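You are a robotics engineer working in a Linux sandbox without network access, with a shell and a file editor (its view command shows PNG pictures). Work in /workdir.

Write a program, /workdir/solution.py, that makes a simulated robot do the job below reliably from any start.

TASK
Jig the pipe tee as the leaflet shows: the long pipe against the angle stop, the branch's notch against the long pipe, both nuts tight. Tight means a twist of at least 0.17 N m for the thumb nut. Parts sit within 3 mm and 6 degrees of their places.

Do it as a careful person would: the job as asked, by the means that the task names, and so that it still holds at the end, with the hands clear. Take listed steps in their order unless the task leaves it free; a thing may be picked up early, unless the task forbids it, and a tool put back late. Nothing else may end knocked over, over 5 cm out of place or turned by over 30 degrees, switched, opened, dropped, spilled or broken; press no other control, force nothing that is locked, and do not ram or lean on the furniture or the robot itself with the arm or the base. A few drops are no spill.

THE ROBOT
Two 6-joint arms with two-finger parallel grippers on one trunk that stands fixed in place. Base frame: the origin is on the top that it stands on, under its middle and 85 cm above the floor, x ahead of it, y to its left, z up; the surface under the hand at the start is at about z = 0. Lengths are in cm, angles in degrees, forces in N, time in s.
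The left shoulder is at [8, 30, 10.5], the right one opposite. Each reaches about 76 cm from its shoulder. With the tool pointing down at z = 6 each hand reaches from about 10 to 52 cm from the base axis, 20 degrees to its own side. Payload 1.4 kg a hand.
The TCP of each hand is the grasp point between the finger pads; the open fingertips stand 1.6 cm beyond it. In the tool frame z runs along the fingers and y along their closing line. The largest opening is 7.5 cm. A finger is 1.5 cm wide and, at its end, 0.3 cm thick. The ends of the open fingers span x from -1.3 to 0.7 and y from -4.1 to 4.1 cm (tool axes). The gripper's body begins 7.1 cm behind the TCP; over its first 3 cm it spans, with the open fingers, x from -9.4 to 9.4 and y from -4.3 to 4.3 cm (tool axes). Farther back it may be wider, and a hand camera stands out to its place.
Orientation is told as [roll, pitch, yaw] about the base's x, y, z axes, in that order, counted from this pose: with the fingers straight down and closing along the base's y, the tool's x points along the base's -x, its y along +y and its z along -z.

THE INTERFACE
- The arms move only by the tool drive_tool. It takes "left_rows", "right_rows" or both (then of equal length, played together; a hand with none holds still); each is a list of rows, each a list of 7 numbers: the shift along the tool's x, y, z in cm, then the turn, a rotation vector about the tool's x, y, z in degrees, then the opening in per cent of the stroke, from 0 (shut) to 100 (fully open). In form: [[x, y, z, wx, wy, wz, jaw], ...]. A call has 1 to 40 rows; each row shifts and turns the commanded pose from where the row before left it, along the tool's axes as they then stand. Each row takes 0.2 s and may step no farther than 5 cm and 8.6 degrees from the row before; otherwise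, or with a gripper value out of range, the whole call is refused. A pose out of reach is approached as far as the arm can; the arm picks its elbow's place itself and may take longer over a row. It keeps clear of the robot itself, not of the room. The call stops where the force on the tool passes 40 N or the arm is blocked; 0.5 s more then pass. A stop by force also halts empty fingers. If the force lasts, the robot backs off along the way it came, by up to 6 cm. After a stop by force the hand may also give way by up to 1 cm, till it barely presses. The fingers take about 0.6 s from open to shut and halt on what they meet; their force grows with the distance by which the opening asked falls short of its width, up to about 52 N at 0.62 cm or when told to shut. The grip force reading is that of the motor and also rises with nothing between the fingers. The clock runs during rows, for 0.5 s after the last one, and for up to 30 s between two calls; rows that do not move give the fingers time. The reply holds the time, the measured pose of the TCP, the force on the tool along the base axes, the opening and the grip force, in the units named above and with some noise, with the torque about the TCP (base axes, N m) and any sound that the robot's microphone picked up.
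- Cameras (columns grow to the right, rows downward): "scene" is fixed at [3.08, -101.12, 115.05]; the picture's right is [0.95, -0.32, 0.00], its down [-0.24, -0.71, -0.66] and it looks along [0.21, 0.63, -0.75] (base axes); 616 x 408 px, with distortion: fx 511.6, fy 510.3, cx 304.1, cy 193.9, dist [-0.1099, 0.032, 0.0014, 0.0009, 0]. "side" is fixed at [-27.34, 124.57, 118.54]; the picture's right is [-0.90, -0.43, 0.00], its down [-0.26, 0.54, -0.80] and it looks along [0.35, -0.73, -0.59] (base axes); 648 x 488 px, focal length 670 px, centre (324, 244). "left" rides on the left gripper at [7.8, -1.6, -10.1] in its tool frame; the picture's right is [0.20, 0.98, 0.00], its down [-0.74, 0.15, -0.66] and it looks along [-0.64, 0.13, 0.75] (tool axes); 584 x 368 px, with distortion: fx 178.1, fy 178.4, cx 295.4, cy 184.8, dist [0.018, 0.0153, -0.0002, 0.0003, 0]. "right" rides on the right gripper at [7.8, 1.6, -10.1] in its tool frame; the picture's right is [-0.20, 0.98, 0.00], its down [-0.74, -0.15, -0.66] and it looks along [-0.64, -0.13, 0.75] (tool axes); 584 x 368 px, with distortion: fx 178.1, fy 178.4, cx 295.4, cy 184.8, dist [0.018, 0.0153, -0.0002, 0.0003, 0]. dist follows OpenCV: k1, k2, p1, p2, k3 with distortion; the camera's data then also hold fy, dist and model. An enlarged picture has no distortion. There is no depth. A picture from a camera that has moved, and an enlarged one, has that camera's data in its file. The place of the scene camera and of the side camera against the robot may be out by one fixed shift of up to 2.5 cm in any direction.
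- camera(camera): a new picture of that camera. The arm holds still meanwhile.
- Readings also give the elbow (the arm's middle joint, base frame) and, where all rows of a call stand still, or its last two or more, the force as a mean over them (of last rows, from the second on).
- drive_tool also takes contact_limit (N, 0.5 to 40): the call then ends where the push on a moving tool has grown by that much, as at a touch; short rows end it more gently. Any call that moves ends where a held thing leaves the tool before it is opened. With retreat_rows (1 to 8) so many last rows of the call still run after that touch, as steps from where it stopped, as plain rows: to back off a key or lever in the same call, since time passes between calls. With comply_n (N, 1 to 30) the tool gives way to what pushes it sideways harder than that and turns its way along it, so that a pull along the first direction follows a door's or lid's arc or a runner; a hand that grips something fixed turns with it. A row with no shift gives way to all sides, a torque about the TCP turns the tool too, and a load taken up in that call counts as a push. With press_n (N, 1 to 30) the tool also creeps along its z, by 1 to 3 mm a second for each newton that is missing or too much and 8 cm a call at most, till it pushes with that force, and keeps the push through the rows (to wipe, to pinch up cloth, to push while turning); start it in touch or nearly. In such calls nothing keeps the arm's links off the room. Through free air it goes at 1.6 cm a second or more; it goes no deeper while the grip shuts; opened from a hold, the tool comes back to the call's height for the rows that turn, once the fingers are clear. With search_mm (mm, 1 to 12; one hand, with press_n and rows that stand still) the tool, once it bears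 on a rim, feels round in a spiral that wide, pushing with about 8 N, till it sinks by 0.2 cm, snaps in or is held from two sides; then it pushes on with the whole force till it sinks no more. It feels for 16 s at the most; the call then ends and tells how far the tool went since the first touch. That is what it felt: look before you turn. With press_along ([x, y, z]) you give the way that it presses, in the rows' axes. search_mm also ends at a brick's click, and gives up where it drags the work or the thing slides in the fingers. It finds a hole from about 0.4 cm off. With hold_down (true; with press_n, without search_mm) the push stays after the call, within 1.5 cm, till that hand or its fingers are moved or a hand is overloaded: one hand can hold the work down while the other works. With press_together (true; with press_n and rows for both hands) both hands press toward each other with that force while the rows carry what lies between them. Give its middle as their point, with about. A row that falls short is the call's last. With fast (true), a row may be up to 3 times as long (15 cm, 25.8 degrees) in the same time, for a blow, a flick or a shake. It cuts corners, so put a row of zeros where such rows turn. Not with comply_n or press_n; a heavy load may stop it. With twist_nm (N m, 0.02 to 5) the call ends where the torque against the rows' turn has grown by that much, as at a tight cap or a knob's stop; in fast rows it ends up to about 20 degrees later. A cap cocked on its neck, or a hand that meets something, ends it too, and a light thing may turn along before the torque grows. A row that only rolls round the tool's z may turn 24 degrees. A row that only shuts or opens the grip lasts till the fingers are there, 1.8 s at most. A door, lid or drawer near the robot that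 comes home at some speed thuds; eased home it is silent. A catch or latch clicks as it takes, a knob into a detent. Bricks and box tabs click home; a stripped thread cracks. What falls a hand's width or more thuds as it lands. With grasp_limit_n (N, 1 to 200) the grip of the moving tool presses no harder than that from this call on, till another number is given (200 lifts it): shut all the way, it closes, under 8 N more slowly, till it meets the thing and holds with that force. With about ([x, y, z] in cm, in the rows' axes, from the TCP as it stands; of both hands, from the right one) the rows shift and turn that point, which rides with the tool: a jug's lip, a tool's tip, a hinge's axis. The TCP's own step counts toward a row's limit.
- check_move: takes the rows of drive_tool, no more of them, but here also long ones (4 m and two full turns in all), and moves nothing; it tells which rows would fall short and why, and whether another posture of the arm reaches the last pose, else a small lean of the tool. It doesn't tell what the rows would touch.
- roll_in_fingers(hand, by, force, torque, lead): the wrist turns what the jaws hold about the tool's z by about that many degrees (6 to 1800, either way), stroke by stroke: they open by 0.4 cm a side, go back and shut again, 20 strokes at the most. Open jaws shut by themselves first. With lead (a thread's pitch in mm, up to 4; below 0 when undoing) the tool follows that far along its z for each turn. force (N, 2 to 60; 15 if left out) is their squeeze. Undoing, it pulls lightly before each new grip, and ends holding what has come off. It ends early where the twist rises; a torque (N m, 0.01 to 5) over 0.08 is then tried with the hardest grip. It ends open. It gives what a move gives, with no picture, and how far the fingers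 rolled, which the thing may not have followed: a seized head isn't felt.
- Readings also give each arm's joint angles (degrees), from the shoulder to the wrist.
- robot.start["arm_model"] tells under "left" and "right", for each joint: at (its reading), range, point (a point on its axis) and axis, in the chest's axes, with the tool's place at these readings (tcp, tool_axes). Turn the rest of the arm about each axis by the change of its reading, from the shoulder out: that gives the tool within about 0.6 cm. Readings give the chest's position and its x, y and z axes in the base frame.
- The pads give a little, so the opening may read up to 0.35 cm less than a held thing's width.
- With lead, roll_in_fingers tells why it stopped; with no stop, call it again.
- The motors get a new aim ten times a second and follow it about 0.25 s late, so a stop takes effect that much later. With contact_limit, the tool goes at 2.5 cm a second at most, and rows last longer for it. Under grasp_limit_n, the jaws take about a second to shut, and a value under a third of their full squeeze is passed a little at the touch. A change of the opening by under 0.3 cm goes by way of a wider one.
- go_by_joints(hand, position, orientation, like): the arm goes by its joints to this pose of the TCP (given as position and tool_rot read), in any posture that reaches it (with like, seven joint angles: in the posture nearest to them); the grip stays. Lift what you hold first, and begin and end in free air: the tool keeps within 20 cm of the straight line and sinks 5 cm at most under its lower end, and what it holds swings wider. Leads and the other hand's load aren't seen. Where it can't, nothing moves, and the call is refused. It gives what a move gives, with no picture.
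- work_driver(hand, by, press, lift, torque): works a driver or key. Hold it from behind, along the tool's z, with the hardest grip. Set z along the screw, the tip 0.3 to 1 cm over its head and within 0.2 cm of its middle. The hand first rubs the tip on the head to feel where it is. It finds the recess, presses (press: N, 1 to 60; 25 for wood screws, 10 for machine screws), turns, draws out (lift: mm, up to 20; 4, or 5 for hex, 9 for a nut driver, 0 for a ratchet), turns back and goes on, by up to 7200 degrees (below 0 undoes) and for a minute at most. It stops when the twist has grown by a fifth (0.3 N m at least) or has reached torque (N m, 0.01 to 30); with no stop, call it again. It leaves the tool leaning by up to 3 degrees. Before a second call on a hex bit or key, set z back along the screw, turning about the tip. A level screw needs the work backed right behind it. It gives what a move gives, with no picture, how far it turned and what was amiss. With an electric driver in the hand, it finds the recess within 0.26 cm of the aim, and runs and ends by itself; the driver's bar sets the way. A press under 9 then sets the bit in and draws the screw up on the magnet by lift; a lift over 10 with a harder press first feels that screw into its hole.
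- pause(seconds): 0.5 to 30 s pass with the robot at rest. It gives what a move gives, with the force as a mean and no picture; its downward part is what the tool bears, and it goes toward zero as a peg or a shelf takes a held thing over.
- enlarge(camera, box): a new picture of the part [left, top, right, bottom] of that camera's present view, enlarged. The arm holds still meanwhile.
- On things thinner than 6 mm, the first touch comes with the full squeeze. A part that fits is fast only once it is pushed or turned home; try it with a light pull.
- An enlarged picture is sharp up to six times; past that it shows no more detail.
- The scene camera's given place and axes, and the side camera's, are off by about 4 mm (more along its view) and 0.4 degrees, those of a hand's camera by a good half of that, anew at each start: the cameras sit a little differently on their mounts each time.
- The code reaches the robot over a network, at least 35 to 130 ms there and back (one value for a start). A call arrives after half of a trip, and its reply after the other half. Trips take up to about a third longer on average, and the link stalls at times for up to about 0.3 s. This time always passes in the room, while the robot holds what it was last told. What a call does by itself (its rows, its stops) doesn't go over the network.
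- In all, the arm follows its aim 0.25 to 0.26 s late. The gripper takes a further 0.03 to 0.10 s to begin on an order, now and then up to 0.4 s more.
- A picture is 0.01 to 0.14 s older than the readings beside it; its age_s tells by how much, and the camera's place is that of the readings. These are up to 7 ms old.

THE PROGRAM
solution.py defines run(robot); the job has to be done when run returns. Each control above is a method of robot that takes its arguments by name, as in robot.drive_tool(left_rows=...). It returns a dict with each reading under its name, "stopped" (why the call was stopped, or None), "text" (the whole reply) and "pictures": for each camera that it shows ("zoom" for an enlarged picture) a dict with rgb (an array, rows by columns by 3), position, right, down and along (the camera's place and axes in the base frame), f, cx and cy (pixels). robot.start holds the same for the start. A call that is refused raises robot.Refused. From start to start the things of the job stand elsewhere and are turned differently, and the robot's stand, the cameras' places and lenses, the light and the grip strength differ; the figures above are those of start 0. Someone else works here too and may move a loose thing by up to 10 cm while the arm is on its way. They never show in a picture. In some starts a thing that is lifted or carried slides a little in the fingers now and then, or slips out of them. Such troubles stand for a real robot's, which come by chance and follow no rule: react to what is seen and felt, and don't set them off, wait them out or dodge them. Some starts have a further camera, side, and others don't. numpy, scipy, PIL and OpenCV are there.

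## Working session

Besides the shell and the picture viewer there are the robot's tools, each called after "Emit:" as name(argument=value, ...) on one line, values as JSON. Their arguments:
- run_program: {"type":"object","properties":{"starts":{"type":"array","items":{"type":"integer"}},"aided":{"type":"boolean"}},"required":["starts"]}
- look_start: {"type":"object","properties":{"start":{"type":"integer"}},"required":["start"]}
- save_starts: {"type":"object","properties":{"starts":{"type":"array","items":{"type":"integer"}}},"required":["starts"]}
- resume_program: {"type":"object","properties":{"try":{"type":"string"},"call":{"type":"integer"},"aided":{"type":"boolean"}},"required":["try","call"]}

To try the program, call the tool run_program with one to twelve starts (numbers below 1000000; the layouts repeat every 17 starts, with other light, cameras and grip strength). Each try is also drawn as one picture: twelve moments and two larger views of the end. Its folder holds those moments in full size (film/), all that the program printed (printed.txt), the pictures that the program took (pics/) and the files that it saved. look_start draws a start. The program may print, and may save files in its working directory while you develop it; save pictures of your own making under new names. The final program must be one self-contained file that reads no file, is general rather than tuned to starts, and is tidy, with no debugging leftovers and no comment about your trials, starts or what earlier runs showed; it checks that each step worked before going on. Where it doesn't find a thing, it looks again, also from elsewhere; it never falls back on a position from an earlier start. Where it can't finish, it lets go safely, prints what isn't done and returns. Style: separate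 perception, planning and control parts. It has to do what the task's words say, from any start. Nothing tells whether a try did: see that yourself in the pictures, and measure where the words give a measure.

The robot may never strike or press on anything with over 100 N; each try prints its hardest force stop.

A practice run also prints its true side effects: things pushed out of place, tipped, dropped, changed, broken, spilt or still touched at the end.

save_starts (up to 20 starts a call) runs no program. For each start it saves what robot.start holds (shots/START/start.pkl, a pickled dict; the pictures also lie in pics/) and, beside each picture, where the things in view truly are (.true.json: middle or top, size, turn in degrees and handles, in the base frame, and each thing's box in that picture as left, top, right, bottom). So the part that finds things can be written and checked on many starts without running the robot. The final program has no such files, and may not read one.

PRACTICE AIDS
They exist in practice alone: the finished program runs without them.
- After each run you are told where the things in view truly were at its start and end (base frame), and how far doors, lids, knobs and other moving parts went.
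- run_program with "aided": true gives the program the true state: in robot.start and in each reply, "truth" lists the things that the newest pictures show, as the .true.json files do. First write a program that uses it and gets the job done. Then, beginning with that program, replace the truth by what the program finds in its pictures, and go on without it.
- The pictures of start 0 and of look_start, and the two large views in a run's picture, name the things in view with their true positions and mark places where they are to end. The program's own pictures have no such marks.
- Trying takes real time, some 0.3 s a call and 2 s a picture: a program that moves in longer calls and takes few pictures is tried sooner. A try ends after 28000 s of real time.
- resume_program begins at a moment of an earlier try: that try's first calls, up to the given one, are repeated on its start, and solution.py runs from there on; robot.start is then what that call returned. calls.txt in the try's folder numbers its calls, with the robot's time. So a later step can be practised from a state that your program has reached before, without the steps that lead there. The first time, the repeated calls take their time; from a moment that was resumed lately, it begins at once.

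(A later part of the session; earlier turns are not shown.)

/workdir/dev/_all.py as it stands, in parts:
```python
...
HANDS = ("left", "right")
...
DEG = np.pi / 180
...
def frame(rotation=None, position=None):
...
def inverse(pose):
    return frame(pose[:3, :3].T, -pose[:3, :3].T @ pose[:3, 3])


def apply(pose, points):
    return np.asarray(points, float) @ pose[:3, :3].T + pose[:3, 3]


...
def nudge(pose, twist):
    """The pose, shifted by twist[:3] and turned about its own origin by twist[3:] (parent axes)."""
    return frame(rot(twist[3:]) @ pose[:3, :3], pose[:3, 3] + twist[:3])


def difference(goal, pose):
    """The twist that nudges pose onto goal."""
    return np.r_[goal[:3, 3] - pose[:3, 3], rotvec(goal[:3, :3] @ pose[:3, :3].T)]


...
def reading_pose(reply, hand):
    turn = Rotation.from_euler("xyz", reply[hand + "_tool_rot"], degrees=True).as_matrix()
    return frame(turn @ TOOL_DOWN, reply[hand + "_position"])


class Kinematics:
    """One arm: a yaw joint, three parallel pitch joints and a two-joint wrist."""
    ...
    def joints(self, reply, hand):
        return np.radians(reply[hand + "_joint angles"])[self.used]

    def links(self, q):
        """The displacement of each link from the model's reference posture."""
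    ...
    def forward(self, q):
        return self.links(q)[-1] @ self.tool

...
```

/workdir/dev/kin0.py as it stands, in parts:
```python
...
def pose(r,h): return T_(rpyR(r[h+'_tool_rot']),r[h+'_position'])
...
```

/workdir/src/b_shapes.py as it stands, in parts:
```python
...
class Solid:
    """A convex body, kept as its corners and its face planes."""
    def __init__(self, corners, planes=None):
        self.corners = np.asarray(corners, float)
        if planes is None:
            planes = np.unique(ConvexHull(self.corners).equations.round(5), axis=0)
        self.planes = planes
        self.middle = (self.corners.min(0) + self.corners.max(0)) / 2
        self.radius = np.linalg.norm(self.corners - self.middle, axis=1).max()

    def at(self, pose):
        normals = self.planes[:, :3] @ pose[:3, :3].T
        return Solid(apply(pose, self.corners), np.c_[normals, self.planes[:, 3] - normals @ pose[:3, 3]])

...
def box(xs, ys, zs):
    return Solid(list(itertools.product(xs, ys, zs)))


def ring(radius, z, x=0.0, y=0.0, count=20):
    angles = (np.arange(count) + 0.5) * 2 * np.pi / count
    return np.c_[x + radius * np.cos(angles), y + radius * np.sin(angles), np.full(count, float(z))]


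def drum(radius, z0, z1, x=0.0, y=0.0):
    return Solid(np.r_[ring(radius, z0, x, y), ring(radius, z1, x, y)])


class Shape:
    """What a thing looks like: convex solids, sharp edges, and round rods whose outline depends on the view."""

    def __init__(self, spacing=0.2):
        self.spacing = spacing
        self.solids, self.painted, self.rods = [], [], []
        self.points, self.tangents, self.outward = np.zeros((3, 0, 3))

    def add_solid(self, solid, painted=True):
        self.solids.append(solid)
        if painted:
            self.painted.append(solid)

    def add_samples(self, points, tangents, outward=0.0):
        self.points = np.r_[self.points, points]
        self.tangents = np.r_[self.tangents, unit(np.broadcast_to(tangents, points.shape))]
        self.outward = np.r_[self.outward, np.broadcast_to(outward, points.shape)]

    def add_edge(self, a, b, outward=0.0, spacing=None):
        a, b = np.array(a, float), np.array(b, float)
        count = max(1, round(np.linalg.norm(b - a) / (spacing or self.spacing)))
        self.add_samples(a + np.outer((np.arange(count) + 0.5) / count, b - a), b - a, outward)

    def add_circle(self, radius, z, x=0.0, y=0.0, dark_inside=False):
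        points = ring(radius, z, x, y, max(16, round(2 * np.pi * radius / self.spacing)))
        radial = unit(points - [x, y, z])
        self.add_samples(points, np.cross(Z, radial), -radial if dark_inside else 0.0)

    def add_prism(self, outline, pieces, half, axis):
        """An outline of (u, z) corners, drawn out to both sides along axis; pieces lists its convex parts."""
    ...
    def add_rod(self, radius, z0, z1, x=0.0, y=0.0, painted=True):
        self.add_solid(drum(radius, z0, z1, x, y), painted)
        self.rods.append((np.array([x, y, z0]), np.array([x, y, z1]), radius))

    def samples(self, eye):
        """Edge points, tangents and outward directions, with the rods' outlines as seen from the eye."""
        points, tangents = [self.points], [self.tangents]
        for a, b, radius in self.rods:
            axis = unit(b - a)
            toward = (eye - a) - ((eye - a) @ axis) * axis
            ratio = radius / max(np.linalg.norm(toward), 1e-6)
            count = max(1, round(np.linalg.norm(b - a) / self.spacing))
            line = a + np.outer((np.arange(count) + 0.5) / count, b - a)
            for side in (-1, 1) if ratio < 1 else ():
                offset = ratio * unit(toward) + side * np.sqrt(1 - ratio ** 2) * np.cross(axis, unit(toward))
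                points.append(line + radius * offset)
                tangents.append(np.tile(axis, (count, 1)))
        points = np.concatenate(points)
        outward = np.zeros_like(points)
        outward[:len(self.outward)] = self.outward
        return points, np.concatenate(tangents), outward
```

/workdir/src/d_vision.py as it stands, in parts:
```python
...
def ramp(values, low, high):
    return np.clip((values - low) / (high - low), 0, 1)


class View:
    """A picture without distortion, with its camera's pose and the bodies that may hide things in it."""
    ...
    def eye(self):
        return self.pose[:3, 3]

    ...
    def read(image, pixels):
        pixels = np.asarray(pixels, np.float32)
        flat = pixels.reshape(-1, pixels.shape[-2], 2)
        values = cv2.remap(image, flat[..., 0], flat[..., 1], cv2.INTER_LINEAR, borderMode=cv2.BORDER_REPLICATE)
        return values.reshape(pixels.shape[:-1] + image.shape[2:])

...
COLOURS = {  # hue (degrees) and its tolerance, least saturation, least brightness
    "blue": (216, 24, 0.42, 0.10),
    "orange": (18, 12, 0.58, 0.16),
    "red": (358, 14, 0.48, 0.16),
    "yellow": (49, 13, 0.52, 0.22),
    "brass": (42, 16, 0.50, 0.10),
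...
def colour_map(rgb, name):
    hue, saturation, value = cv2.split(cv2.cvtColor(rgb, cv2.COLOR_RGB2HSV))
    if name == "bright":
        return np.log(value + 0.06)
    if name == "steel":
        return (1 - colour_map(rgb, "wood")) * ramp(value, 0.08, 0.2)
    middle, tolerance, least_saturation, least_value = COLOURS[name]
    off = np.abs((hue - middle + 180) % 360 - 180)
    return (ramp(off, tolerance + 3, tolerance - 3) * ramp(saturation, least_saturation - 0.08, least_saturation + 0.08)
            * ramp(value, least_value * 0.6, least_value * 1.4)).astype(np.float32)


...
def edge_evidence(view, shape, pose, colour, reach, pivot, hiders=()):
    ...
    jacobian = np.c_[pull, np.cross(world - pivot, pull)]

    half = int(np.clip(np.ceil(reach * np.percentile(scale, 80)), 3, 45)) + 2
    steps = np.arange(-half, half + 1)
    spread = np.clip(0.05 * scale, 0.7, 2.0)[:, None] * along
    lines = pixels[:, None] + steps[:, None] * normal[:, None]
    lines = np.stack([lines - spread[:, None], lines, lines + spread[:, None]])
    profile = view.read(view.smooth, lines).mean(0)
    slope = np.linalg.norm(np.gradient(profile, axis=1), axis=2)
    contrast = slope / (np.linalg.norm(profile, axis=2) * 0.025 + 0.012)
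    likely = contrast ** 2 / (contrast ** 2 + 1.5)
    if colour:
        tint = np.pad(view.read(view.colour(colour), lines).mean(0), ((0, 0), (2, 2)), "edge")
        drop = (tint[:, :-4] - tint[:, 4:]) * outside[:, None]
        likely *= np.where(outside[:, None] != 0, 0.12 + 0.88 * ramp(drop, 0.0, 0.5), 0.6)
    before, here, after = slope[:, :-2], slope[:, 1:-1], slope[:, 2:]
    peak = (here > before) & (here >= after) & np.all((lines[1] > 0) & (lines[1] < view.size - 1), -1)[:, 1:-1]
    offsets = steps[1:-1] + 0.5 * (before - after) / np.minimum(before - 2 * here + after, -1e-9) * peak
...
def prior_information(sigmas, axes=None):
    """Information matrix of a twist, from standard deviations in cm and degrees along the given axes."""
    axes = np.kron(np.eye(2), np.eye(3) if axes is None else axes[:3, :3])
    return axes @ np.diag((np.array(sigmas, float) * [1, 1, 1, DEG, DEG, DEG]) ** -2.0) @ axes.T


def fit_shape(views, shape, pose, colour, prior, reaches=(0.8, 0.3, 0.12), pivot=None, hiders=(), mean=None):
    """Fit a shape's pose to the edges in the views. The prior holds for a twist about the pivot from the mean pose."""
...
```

View /workdir/dev/a.png

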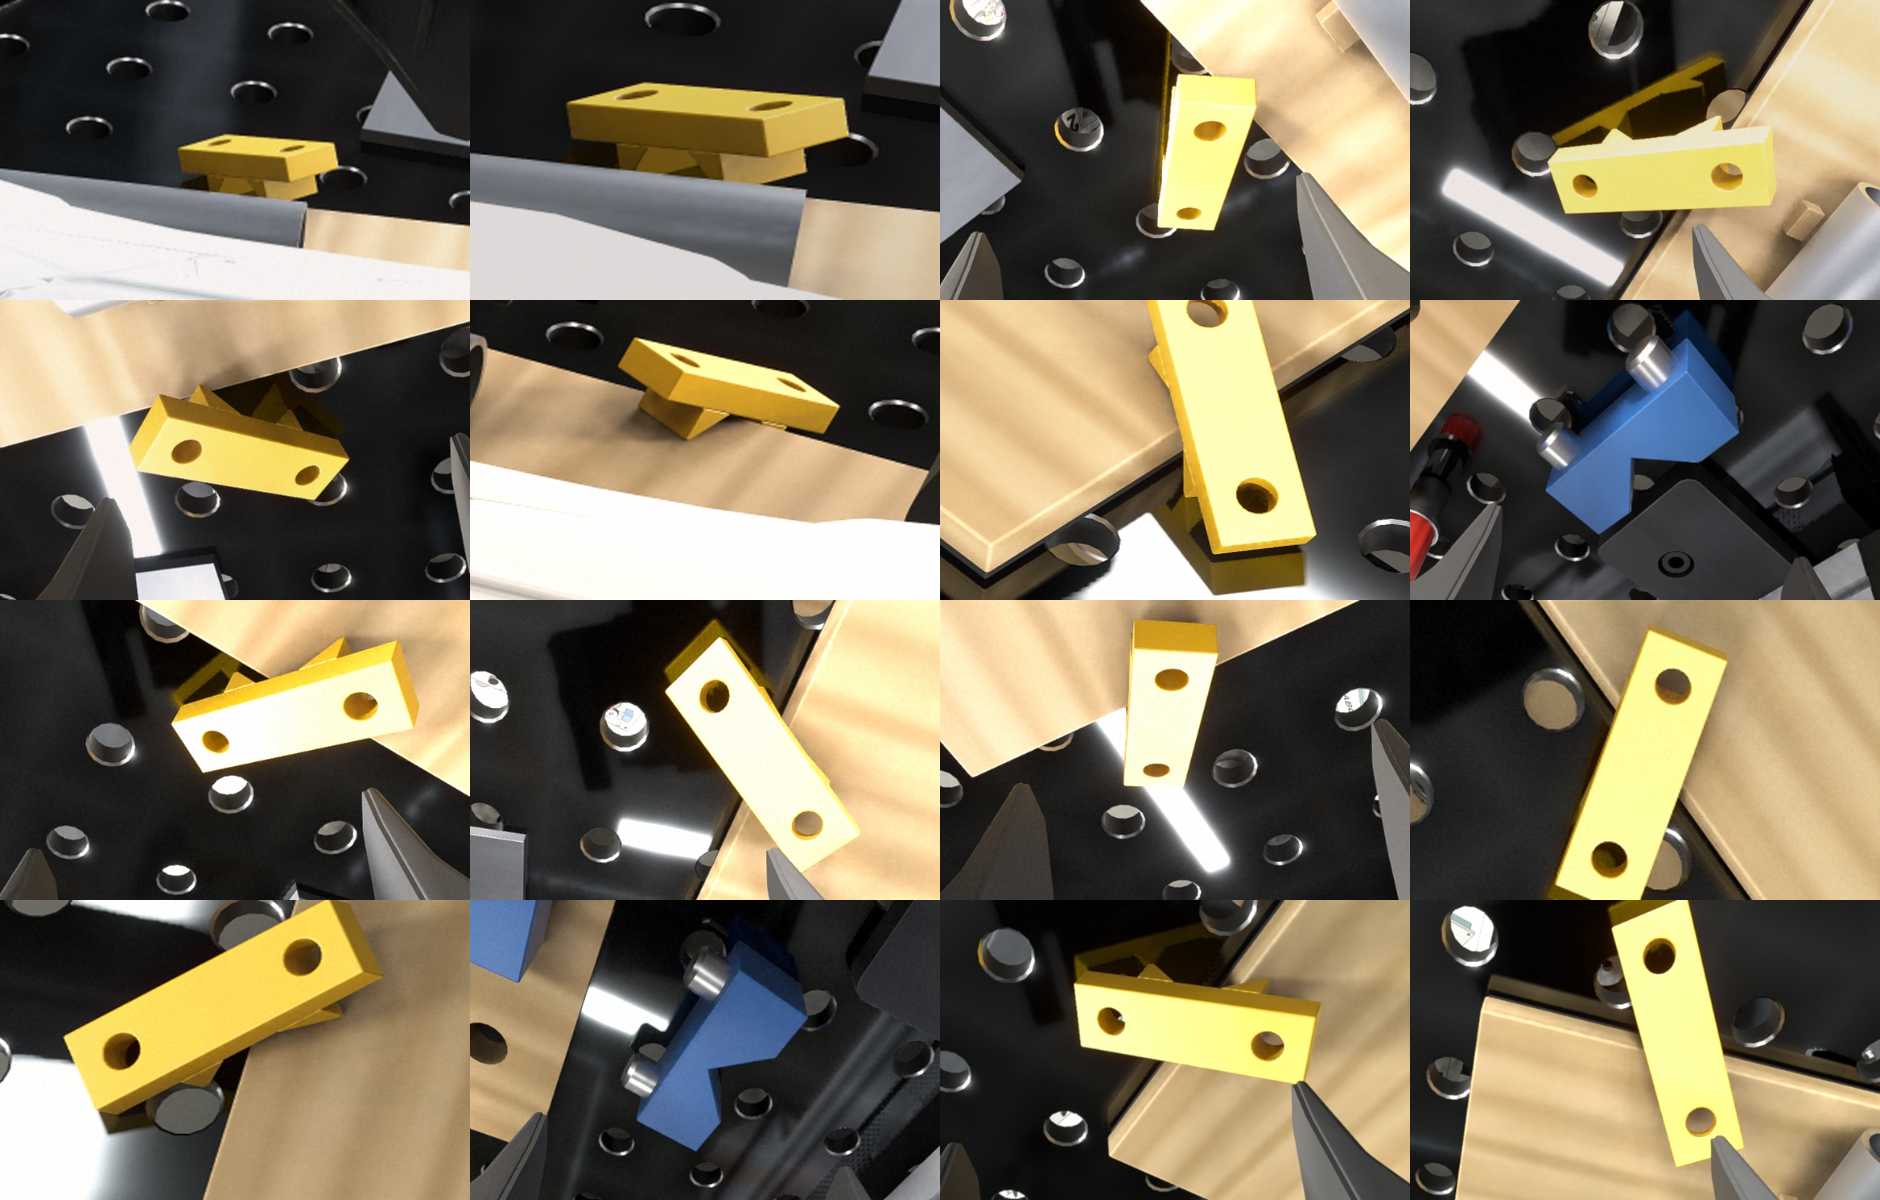

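```bash
cd /workdir; python3 - <<'E'
import re
p='src/b_shapes.py';s=open(p).read()
s=s.replace('''    def __init__(self, spacing=0.2):
        self.spacing = spacing
''','''    def __init__(self, spacing=0.2):
        self.spacing = spacing
        self.chamfer = 0.0
''')
s=s.replace('''        points, tangents = [self.points], [self.tangents]
''','''        points, tangents = [self.points], [self.tangents]
        if self.chamfer:
            # Seen from low down, the near rim of a chamfered hole hides the chamfer's lower edge.
            sight = eye - self.points
            hidden = (self.points[:, 2] < 0) & (-np.sum(sight * self.outward, 1) > sight[:, 2])
            points = [self.points + hidden[:, None] * self.chamfer * (Z - self.outward)]
''')
open(p,'w').write(s)
p='src/d_vision.py';s=open(p).read()
s=s.replace('''    slope = np.linalg.norm(np.gradient(profile, axis=1), axis=2)
''','''    change = np.gradient(profile, axis=1)
    slope = np.linalg.norm(change, axis=2)
    if colour == "bright":
        slope *= change.sum(2) * outside[:, None] <= 0
''')
s=s.replace('''    middle, tolerance, least_saturation, least_value = COLOURS[name]
''','''    middle, tolerance, least_saturation, least_value = COLOURS[name]
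    if name == "yellow":  # overexposed yellow paint turns pale and greenish
        saturation = saturation + 0.45 * ramp(value, 0.9, 0.98) * ramp(hue, 48, 54) * ramp(saturation, 0.06, 0.14)
''').replace('"yellow": (49, 13,','"yellow": (52, 15,')
open(p,'w').write(s)
E
cat > src/c_parts.py <<'E'


PITCH = 5.0           # of the plate's holes
PLATE_HEIGHT = 3.0    # of its top above the table
STUD_HEIGHT = 7.5     # above the plate
PIPE_RADIUS = 1.685
PIPE_HEIGHT = 1.2 + PIPE_RADIUS * np.sqrt(2)  # of a pipe's axis above the foot of its vee block
STUDS = ((2.5, -7.5), (7.5, -7.5))


def plate_shape():
    """The fixture plate, from the middle of its top; the studs stand towards +x and -y."""
    shape = Shape(0.3)
    shape.chamfer = 0.08
    for x, y in itertools.product(PITCH * (np.arange(4) - 1.5), PITCH * (np.arange(6) - 2.5)):
        if (x, y) not in STUDS:
            shape.add_circle(0.81, -shape.chamfer, x, y, dark_inside=True)
    for side in (-1, 1):
        shape.add_edge([side * 10, -15, 0], [side * 10, 15, 0], side * X, 0.5)
        shape.add_edge([-10, side * 15, 0], [10, side * 15, 0], side * Y, 0.5)
    for x, y in STUDS:
        shape.add_solid(drum(0.45, 0, STUD_HEIGHT, x, y), painted=False)
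    return shape


def vee_shape():
    """A vee block, from the middle of its underside, long along x."""
    shape = Shape()
    shape.add_prism([(-3.7, 0), (3.7, 0), (3.7, 3), (1.8, 3), (0, 1.2), (-1.8, 3), (-3.7, 3)],
                    [[(0, 0), (side * 3.7, 0), (side * 3.7, 3), (side * 1.8, 3), (0, 1.2)] for side in (-1, 1)], 1.4, Y)
    for x in (-2.5, 2.5):
        shape.add_solid(drum(0.78, -1.2, 0, x), painted=False)
    return shape


def stop_shape():
    """The angle stop, from the underside between its holes, long along x, its wall towards -y."""
    shape = Shape()
    shape.add_prism([(1.7, 0), (1.7, 1.2), (-1.7, 1.2), (-1.7, 4.6), (-2.5, 4.6), (-2.5, 0)],
                    [[(1.7, 0), (1.7, 1.2), (-2.5, 1.2), (-2.5, 0)], [(-1.7, 0), (-1.7, 4.6), (-2.5, 4.6), (-2.5, 0)]],
                    3.7, X)
    for x in (-2.5, 2.5):
        shape.add_circle(0.83, 1.2, x)
    return shape


def pin_shape():
    """A locking pin, from its tip."""
    shape = Shape(0.12)
    shape.add_rod(0.93, 2.7, 5.58)
    shape.add_circle(0.87, 5.6)
    shape.add_circle(0.93, 2.7)
    shape.add_rod(1.1, 2.4, 2.7, painted=False)
    shape.add_circle(1.1, 2.7)
    shape.add_rod(0.78, 0.0, 2.4, painted=False)
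    return shape


def nut_shape():
    """A thumb nut, from the underside of its collar."""
    shape = Shape(0.12)
    shape.add_rod(1.23, 0.5, 1.58)
    shape.add_rod(0.75, 0.0, 0.5)
    for radius, z in ((1.19, 1.6), (0.46, 1.6), (1.23, 0.5), (0.46, 0.0)):
        shape.add_circle(radius, z)
    return shape


def clamp_shape():
    """The bridge clamp, from the middle of its top, long along x, with two teeth below."""
    shape = Shape()
    bar = [(-3.7, 0), (3.7, 0), (3.7, -1), (-3.7, -1)]
    shape.add_prism(bar, [bar], 1.1, Y)
    for side in (-1, 1):
        tooth = [(side * 0.6, -1), (side * 1.65, -2.07), (side * 2.0, -1)]
        shape.add_prism(tooth, [tooth], 1.1, Y)
        shape.add_circle(0.48, 0, side * 2.5)
    return shape


def pipe_shape(length, notched):
    """A pipe, from its middle, along z. A notch is at +z, with its two tongues towards +x and -x."""
    shape = Shape(0.3)
    end = length / 2
    shape.add_rod(PIPE_RADIUS, -end, end - notched * (PIPE_RADIUS - TONGUE_GAP))
    shape.add_circle(PIPE_RADIUS, -end)
    if notched:
        rim = ring(PIPE_RADIUS, end, count=48)
        rim[:, 2] -= np.maximum(np.abs(rim[:, 1]) - TONGUE_GAP, 0)
        shape.add_samples(rim, np.roll(rim, -1, 0) - np.roll(rim, 1, 0))
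        shape.add_solid(Solid(np.r_[rim[::2], ring(PIPE_RADIUS, end - PIPE_RADIUS, count=24)]))
    else:
        shape.add_circle(PIPE_RADIUS, end)
    return shape


TONGUE_GAP = 0.7  # from the tips of the branch's notch to the axis of the pipe that it fits

FINGER_END = 1.6
FINGER_SECTIONS = (  # z, x from, x to, thickness
    (FINGER_END, -0.5, 0.5, 0.3), (-0.6, -2.0, 0.75, 0.65), (-4.2, -5.2, 1.3, 2.3), (-6.0, -9.4, 1.5, 2.7))
GRIPPER_BODY = (box((-9.4, 2.0), (-4.4, 4.4), (-8.5, -6.0)), drum(3.3, -24.0, -8.5, -4.4))


def finger_solids(opening):
    """The two fingers in the tool's frame."""
    solids = []
    for side in (-1, 1):
        cuts = [[(x, side * (opening / 2 + y), z) for x in (x0, x1) for y in (0, thickness)]
                for z, x0, x1, thickness in FINGER_SECTIONS]
        solids += [Solid(a + b) for a, b in zip(cuts, cuts[1:])]
    return solids
E
cat > dev/calib2.py <<'E'
from lib import *
PS=plate_shape()
def collect(run,y0):
    log=pickle.load(open(run+'/log.pkl','rb'));st=log[0][2];out={h:[] for h in HANDS};PL=frame(None,[32.5,y0,3.0]);last=st
    KK={h:Kinematics(st['arm_model'][h],np.array(st['chest position'])) for h in HANDS};E0={h:np.zeros(6) for h in HANDS};prev={h:KK[h].zero for h in HANDS};dirs={}
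    for i,l in enumerate(log):
        r=l[2]
        if 'left_position' in r and i:
            for h in HANDS:
                q=KK[h].joints(r,h);dq=q-KK[h].joints(last,h);dirs[h]=np.where(abs(dq)>.005,np.sign(dq),dirs.get(h,0))
            last=r
        if l[0] not in('camera','enlarge') or l[1]['camera'] not in HANDS: continue
        h=l[1]['camera'];c=list(r['pictures'].values())[0];P=reading_pose(last,h)
        if abs(P[1,3]-y0)>16: continue
        v=View(c);M=inverse(P)@v.pose;v.hiders=[s.at(P) for s in [*finger_solids(last[h+'_opening']),GRIPPER_BODY[0]]]
        Pf=frame(None,P[:3,3]);best=None
        for rv in [E0[h]]+[np.r_[0,0,0,a,b,0]*DEG for a in(0,-3,3,-6,6) for b in(0,-3,3,-6,6)]:
            f=fit_shape([v],PS,nudge(Pf,rv)@inverse(Pf)@PL,'bright',prior_information((.8,.8,.8,4,4,4)),(1.5,1.,.6,.3,.15,.1),pivot=P[:3,3])
            if best is None or f.support>best.support: best=f
            if best.support>.75: break
        f=best
        if f.support<.6 or f.count<120: print(' miss',i,h,round(f.support,2),f.count);continue
        E0[h]=difference(f.pose@inverse(PL)@Pf,Pf);Pt=PL@inverse(f.pose)@P
        out[h].append((KK[h].joints(last,h),P,M,Pt,f.information,dirs[h],f.support))
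    return KK,out
if __name__=='__main__':
    D={}
    for run,y0 in(('runs/005_start14',6),('runs/007_start2',1),('runs/007_start6',-4),('runs/007_start8',-9)):
        D[run]=collect(run,y0)
        for h in HANDS:
            if D[run][1][h]:
                d=np.array([difference(o[3],o[1]) for o in D[run][1][h]]);print(run,h,len(d),'mean',d[:,:3].mean(0),d[:,3:].mean(0)/DEG,'sd',d[:,:3].std(0),d[:,3:].std(0)/DEG,'supp',np.mean([o[6] for o in D[run][1][h]]).round(2))
    pickle.dump(D,open('dev/cal2.pkl','wb'))
E
time python3 dev/calib2.py
cat > dev/calib3.py <<'E'
from lib import *
D=pickle.load(open('dev/cal2.pkl','rb'))
def torque(K,q):
    L=K.links(q);p=K.points;cs=[(1,apply(L[1],(p[1]+p[2])/2),1.2),(2,apply(L[2],(p[2]+p[3])/2),1.),(3,apply(L[3],K.wrist),.5),(5,apply(L[5]@K.tool,[-3.5,0,-9]),.9)]
    return np.array([sum(m*.0981*np.cross(c-apply(L[i],p[i]),-Z)@(L[i][:3,:3]@K.axes[i]) for k,c,m in cs if k>=i) for i in range(6)])
for name,use in(('off+mount',(0,0,0)),('+sag',(1,0,0)),('+sag+base',(1,0,1)),('+sag+lash+base',(1,1,1))):
  print(name)
  for run,(KK,out) in D.items():
    for h in HANDS:
        O=out[h];K=KK[h]
        if len(O)<6: continue
        tq=[torque(K,o[0]) for o in O]
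        sig=np.r_[np.full(6,3*DEG),[.22]*3,[.25*DEG]*3,np.full(6,.5*DEG*use[0]+1e-7),np.full(6,.3*DEG*use[1]+1e-7),np.array([.5,.5,.5,.3*DEG,.3*DEG,.3*DEG])*use[2]+1e-7]
        def err(x):
            x=x*sig;return np.array([difference(nudge(frame(None,K.base),x[24:])@frame(None,-K.base)@K.forward(o[0]+x[:6]+x[12:18]*t+x[18:24]*o[5])@inverse(K.forward(o[0]))@o[1]@nudge(np.eye(4),x[6:12]),o[3]) for o,t in zip(O,tq)])
        W=[np.linalg.cholesky(np.linalg.inv(np.linalg.inv(o[4])+np.diag(np.r_[[.03]*3,[.08*DEG]*3]**2))).T for o in O]
        s=least_squares(lambda x:np.r_[np.concatenate([w@e for w,e in zip(W,err(x))]),x],np.zeros(30));e=err(s.x);x=s.x*sig
        print(' ',run[-7:],h[0],'rms',e[:,:3].std(0)*10,e[:,3:].std(0)/DEG,'off',(x[:6]/DEG).round(1),'mnt',x[6:9].round(1),'sag',(x[13:17]/DEG).round(1) if use[0] else '',(x[18:24]/DEG).round(1) if use[1] else '',x[24:27].round(1) if use[2] else '')
E
python3 dev/calib3.py
```

```text
runs/005_start14 left 17 mean [-0.17 -0.09 -0.37] [-0.26 -1.35  0.24] sd [0.19 0.14 0.07] [0.2  0.29 0.14] supp 0.86
runs/007_start2 left 9 mean [ 0.56  1.15 -0.96] [4.56 0.91 0.36] sd [0.18 0.15 0.27] [0.3  0.44 0.29] supp 0.78
runs/007_start2 right 9 mean [-0.21  0.29 -0.04] [-0.65 -2.88  0.88] sd [0.14 0.1  0.14] [0.29 0.13 0.33] supp 0.8
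runs/007_start6 left 9 mean [-0.35 -0.59 -0.28] [-1.47 -1.69  2.69] sd [0.09 0.06 0.13] [0.27 0.53 0.27] supp 0.77
runs/007_start6 right 9 mean [-0.41  1.49  0.04] [ 2.14 -4.23  1.4 ] sd [0.17 0.23 0.28] [0.45 0.41 0.17] supp 0.8
runs/007_start8 left 8 mean [-0.43 -0.28 -0.63] [-0.45 -0.33  2.51] sd [0.1  0.08 0.04] [0.26 0.43 0.15] supp 0.8
runs/007_start8 right 9 mean [-0.11  1.06 -0.29] [ 2.39 -2.67  0.61] sd [0.15 0.21 0.25] [0.4  0.37 0.13] supp 0.78
off+mount
  start14 l rms [0.45 0.72 0.69] [0.29 0.21 0.17] off [ 0.6 -0.7  1.9 -2.4  0.2  0.6] mnt [ 0.3  0.3 -0.2] sag   
  _start2 l rms [1.27 2.03 1.09] [0.23 0.4  0.16] off [-0.7  2.9 -1.   2.3  2.4 -0.6] mnt [ 0.   0.  -0.2] sag   
  _start2 r rms [0.47 0.58 0.49] [0.23 0.18 0.07] off [ 1.6 -0.5  1.6 -2.3  2.5  0.2] mnt [ 0.2  0.  -0.4] sag   
  _start6 l rms [0.7  0.6  0.75] [0.29 0.25 0.24] off [ 1.2 -0.8  2.7 -3.6  0.9  3.7] mnt [ 0.1  0.2 -0.4] sag   
  _start6 r rms [1.35 1.98 1.19] [0.38 0.42 0.12] off [ 2.6 -2.6  4.2 -6.3  0.9  0.9] mnt [-0.1  0.  -0.4] sag   
  _start8 l rms [0.63 0.56 0.45] [0.23 0.21 0.1 ] off [ 0.6 -0.5  2.4 -2.1  0.5  3.1] mnt [-0.   0.  -0.1] sag   
  _start8 r rms [0.71 1.46 0.77] [0.33 0.26 0.14] off [ 1.2 -2.4  3.3 -4.3 -0.6  0.6] mnt [-0.3  0.1  0. ] sag   
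+sag
  start14 l rms [0.44 0.71 0.59] [0.25 0.14 0.17] off [ 0.6 -1.4  1.5 -1.9  0.2  0.6] mnt [0.3 0.2 0.1] sag [0.1 0.  0.3 0.5]  
  _start2 l rms [1.01 2.09 0.96] [0.19 0.31 0.16] off [-0.7  4.  -3.5  3.   2.5 -0.5] mnt [0.  0.  0.3] sag [-0.2  0.3  0.5  1.4]  
  _start2 r rms [0.44 0.6  0.36] [0.17 0.16 0.07] off [ 1.7 -2.   1.4 -2.1  2.5  0.2] mnt [ 0.2  0.  -0.2] sag [ 0.2 -0.   0.3  0.9]  
  _start6 l rms [0.71 0.59 0.54] [0.24 0.21 0.23] off [ 1.2 -2.7  2.7 -3.3  1.   3.7] mnt [ 0.1  0.2 -0.1] sag [ 0.2 -0.1  0.6  0.7]  
  _start6 r rms [1.07 1.92 1.21] [0.41 0.31 0.12] off [ 2.7 -4.3  5.  -6.2  0.9  0.9] mnt [-0.1  0.  -0.4] sag [ 0.3 -0.2 -0.1  2.6]  
  _start8 l rms [0.57 0.46 0.33] [0.17 0.15 0.09] off [ 0.7 -1.8  2.1 -1.9  0.6  3.1] mnt [-0.   0.   0.2] sag [0.1 0.  0.7 0.8]  
  _start8 r rms [0.48 1.4  0.87] [0.33 0.18 0.14] off [ 1.2 -3.3  3.7 -4.1 -0.6  0.6] mnt [-0.3  0.1  0.1] sag [ 0.2 -0.1  0.   2.1]  
+sag+base
  start14 l rms [0.43 0.45 0.2 ] [0.12 0.13 0.14] off [ 0.1 -0.6  1.5 -2.  -0.1  0.3] mnt [0.3 0.3 0.2] sag [ 0.1 -0.1  0.5  0.5]  [-0.1 -0.1  0. ]
  _start2 l rms [0.51 0.64 0.88] [0.27 0.24 0.13] off [ 0.8 -1.4  2.   4.   1.9  0.9] mnt [ 0.  -0.1 -0. ] sag [ 0.1 -0.2  0.6  0.5]  [ 2.2 -0.4 -1.1]
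  _start2 r rms [0.1  0.25 0.17] [0.1  0.11 0.06] off [ 0.6 -1.3  0.3 -1.7  2.1 -0.7] mnt [ 0.2 -0.  -0. ] sag [0.1 0.1 0.3 0.4]  [-0.5  0.3 -0. ]
  _start6 l rms [0.34 0.44 0.29] [0.14 0.21 0.23] off [ 0.1 -2.1  1.6 -2.6  0.1  2.8] mnt [ 0.1  0.2 -0.2] sag [ 0.2 -0.   0.3  0.9]  [-0.3 -0.3 -0.5]
  _start6 r rms [0.22 0.31 0.23] [0.11 0.11 0.12] off [-0.2 -1.   0.2 -5.  -0.2 -1.7] mnt [-0.1 -0.2  0.1] sag [0.1 0.2 0.1 0.8]  [-1.7  0.4  0. ]
  _start8 l rms [0.24 0.3  0.2 ] [0.13 0.18 0.08] off [ 0.  -0.9  0.6 -0.8 -0.1  2.6] mnt [-0.   0.  -0.1] sag [0.  0.1 0.3 0.5]  [-0.1 -0.2 -0.8]
  _start8 r rms [0.36 0.43 0.32] [0.16 0.08 0.15] off [-0.3 -0.8  0.5 -3.4 -1.2 -0.7] mnt [-0.3 -0.   0.4] sag [0.  0.1 0.1 0.9]  [-1.1  0.1 -0.1]
+sag+lash+base
  start14 l rms [0.41 0.36 0.2 ] [0.11 0.14 0.07] off [ 0.  -0.3  0.9 -1.7 -0.1  0.2] mnt [0.3 0.3 0.1] sag [ 0.1 -0.   0.4  0.8] [-0.1 -0.  -0.  -0.   0.  -0. ] [-0.3 -0.1 -0.1]
  _start2 l rms [0.46 0.6  0.77] [0.29 0.23 0.04] off [ 0.9  1.2 -0.3  3.8  1.8  1. ] mnt [ 0.  -0.1  0.2] sag [-0.2  0.1  0.7  0.2] [-0.1  0.1 -0.   0.  -0.1 -0. ] [ 1.9  0.  -0.8]
  _start2 r rms [0.12 0.23 0.14] [0.09 0.1  0.05] off [ 0.6 -1.9  1.2 -2.   2.  -0.7] mnt [ 0.2 -0.  -0.1] sag [ 0.2 -0.   0.4  0.3] [ 0.  -0.  -0.   0.  -0.  -0.1] [-0.4  0.3  0. ]
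  _start6 l rms [0.28 0.3  0.27] [0.11 0.18 0.09] off [ 0.1 -1.1  0.7 -2.9  0.   2.9] mnt [ 0.1  0.2 -0.1] sag [0.1 0.  0.4 0.6] [-0.1 -0.  -0.  -0.  -0.1 -0.2] [-0.6  0.2 -0.1]
  _start6 r rms [0.13 0.26 0.2 ] [0.09 0.11 0.08] off [-0.1 -1.   0.8 -5.1 -0.2 -1.5] mnt [-0.1 -0.2  0.1] sag [0.1 0.1 0.1 0.3] [-0.  -0.  -0.  -0.  -0.1 -0.1] [-1.6  0.4  0.1]
  _start8 l rms [0.25 0.21 0.24] [0.09 0.14 0.07] off [-0.  -0.7  1.5 -1.4 -0.1  2.5] mnt [-0.  0. -0.] sag [ 0.  -0.   0.1  0.5] [-0.  -0.1 -0.1 -0.1 -0.  -0.1] [-0.2 -0.1 -0.4]
  _start8 r rms [0.22 0.37 0.29] [0.14 0.08 0.11] off [-0.2 -0.1  0.4 -3.6 -1.2 -0.6] mnt [-0.3 -0.   0.4] sag [-0.1  0.1  0.1  0.7] [-0.  -0.  -0.  -0.  -0.1 -0.1] [-1.1 -0.   0. ]
real	0m8.489s
user	0m8.283s
sys	0m0.352s
```

```bash
cd /workdir; ls; ls src dev runs; wc -l src/*.py dev/*.py; cat src/a_geometry.py
```

```text
dev
pics
runs
shots
solution.py
src
start0
dev:
__pycache__
_all.py
a.png
b.png
cal1.pkl
cal2.pkl
calib0.py
calib1.py
calib2.py
calib3.py
dims.py
dims2.py
ex1.py
kin0.py
lib.py
mont.py
sc0.png
sc1.png
sc2.png
summ.py
summ.txt
summ2.py
t.py
t_ik.py

runs:
002_start7
003_start7
004_start14
005_start14
006_start14
007_start2
007_start6
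007_start8

src:
__pycache__
a_geometry.py
b_shapes.py
c_parts.py
d_vision.py
  178 src/a_geometry.py
  115 src/b_shapes.py
  112 src/c_parts.py
  194 src/d_vision.py
  599 dev/_all.py
   48 dev/calib0.py
   35 dev/calib1.py
   33 dev/calib2.py
   18 dev/calib3.py
   39 dev/dims.py
   31 dev/dims2.py
   49 dev/ex1.py
   39 dev/kin0.py
   24 dev/lib.py
   13 dev/mont.py
   17 dev/summ.py
   16 dev/summ2.py
    7 dev/t.py
   22 dev/t_ik.py
 1589 total
"""Jig a pipe tee on a fixture plate with two arms.

The file has four parts: geometry and models, perception, planning, control.
Lengths are in cm and angles in radians unless a name or comment says degrees.
"""
import heapq
import itertools

import cv2
import numpy as np
from scipy import ndimage
from scipy.optimize import least_squares
from scipy.spatial import ConvexHull
from scipy.spatial.transform import Rotation

HANDS = ("left", "right")
X, Y, Z = np.eye(3)
DEG = np.pi / 180
TOOL_DOWN = np.diag([-1.0, 1.0, -1.0])


# ============================================================================
# Geometry
# ============================================================================

def unit(v):
    v = np.asarray(v, float)
    return v / np.maximum(np.linalg.norm(v, axis=-1, keepdims=True), 1e-12)


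def rot(vector):
    """Rotation matrix of a rotation vector."""
    return cv2.Rodrigues(np.asarray(vector, float).reshape(3))[0]


def rotvec(matrix):
    return Rotation.from_matrix(matrix[:3, :3]).as_rotvec()


def frame(rotation=None, position=None):
    pose = np.eye(4)
    if rotation is not None:
        pose[:3, :3] = rotation
    if position is not None:
        pose[:3, 3] = position
    return pose


def shift(x=0.0, y=0.0, z=0.0):
    return frame(None, (x, y, z))


def spin(axis, degrees):
    return frame(rot(np.asarray(axis) * degrees * DEG))


def inverse(pose):
    return frame(pose[:3, :3].T, -pose[:3, :3].T @ pose[:3, 3])


def apply(pose, points):
    return np.asarray(points, float) @ pose[:3, :3].T + pose[:3, 3]


def moved(pose, offset):
    """The pose, shifted along the axes of its parent frame."""
    return frame(pose[:3, :3], pose[:3, 3] + offset)


def nudge(pose, twist):
    """The pose, shifted by twist[:3] and turned about its own origin by twist[3:] (parent axes)."""
    return frame(rot(twist[3:]) @ pose[:3, :3], pose[:3, 3] + twist[:3])


def difference(goal, pose):
    """The twist that nudges pose onto goal."""
    return np.r_[goal[:3, 3] - pose[:3, 3], rotvec(goal[:3, :3] @ pose[:3, :3].T)]


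def gap(a, b):
    """Distance (cm) and angle (degrees) between two poses."""
    twist = difference(a, b)
    return np.linalg.norm(twist[:3]), np.linalg.norm(twist[3:]) / DEG


def turn_between(a, b):
    """The smallest rotation that takes direction a to direction b."""
    a, b = unit(a), unit(b)
    axis = np.cross(a, b)
    if np.linalg.norm(axis) < 1e-9:
        axis = np.cross(a, X if abs(a[0]) < 0.9 else Y)
    return rot(unit(axis) * np.arccos(np.clip(a @ b, -1, 1)))


def rotations(axis, angles):
    """Rotation matrices about one axis for an array of angles."""
    k = np.cross(np.eye(3), axis)
    angles = np.asarray(angles)[..., None, None]
    return np.eye(3) + np.sin(angles) * k + (1 - np.cos(angles)) * (k @ k)


def angle_about(axis, a, b):
    """The turn about axis that takes a towards b."""
    return np.arctan2(np.cross(a, b) @ axis, np.sum(a * b, -1) - (a @ axis) * (b @ axis))


def reading_pose(reply, hand):
    turn = Rotation.from_euler("xyz", reply[hand + "_tool_rot"], degrees=True).as_matrix()
    return frame(turn @ TOOL_DOWN, reply[hand + "_position"])


class Kinematics:
    """One arm: a yaw joint, three parallel pitch joints and a two-joint wrist."""

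    def __init__(self, model, chest):
        self.used = [i for i, (low, high) in enumerate(model["range"]) if high > low]
        self.zero = np.radians(model["at"])[self.used]
        self.limits = np.radians(model["range"])[self.used]
        self.points = np.array(model["point"], float)[self.used] + chest
        self.axes = unit(np.array(model["axis"], float)[self.used])
        turn = Rotation.from_matrix(np.array(model["tool_axes"], float).T).as_matrix()
        self.tool = frame(turn, np.array(model["tcp"]) + chest)
        along = np.linalg.lstsq(np.c_[self.axes[4], -self.axes[5]], self.points[5] - self.points[4], rcond=None)[0]
        self.wrist = self.points[4] + along[0] * self.axes[4]
        self.base = self.points[0] * [1, 1, 0]

    def joints(self, reply, hand):
        return np.radians(reply[hand + "_joint angles"])[self.used]

    def links(self, q):
        """The displacement of each link from the model's reference posture."""
        pose, out = np.eye(4), []
        for point, axis, angle in zip(self.points, self.axes, q - self.zero):
            turn = rot(axis * angle)
            pose = pose @ frame(turn, point - turn @ point)
            out.append(pose)
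        return out

    def forward(self, q):
        return self.links(q)[-1] @ self.tool

    def jacobian(self, q):
        """Twist of the TCP (base axes) for each joint."""
        links = self.links(q)
        tcp = (links[-1] @ self.tool)[:3, 3]
        axes = np.array([link[:3, :3] @ axis for link, axis in zip(links, self.axes)])
        points = np.array([apply(link, point) for link, point in zip(links, self.points)])
        return np.r_[np.cross(axes, tcp - points).T, axes.T]

    def solve(self, poses):
        """Joint angles for an array of poses, and each one's distance (degrees) from the joint limits."""
        p, a = self.points, self.axes
        move = np.asarray(poses) @ inverse(self.tool)
        wrist = move[..., :3, :3] @ self.wrist + move[..., :3, 3]
        yaw = angle_about(a[0], self.wrist - p[0], wrist - p[0])
        back = rotations(a[0], -yaw)
        wrist = np.einsum("...ij,...j->...i", back, wrist - p[0]) + p[0]
        turn = back @ move[..., :3, :3]
        roll_axis = turn @ a[5]
        sine, cosine = a[1] @ np.cross(a[4], a[5]), a[1] @ a[5]
        side = np.sign(sine) * (np.arcsin(np.clip(roll_axis @ a[1], -1, 1)) - np.arctan2(cosine, abs(sine)))
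        side_turn = rotations(a[4], side)
        pitch = angle_about(a[1], side_turn @ a[5], roll_axis)
        pitch_turn = rotations(a[1], pitch)
        rest = np.swapaxes(pitch_turn @ side_turn, -1, -2) @ turn
        roll = angle_about(a[5], a[4], rest @ a[4])
        reach = wrist - pitch_turn @ (self.wrist - p[3]) - p[1]
        upper, fore = p[2] - p[1], p[3] - p[2]
        l1, l2, span = np.linalg.norm(upper), np.linalg.norm(fore), np.linalg.norm(reach, axis=-1)
        bend_cosine = (span ** 2 - l1 ** 2 - l2 ** 2) / (2 * l1 * l2)
        bend = angle_about(a[1], upper, fore)
        elbow = np.sign(bend) * np.arccos(np.clip(bend_cosine, -1, 1)) - bend
        shoulder = angle_about(a[1], upper + rotations(a[1], elbow) @ fore, reach)
        change = np.stack([yaw, shoulder, elbow, pitch - shoulder - elbow, side, roll], -1)
        middle = self.limits.mean(1)
        q = (self.zero + change - middle + np.pi) % (2 * np.pi) - np.pi + middle
        margin = np.minimum(q - self.limits[:, 0], self.limits[:, 1] - q).min(-1) / DEG
        return q, np.where(np.abs(bend_cosine) < 0.97, margin, -90.0)
```

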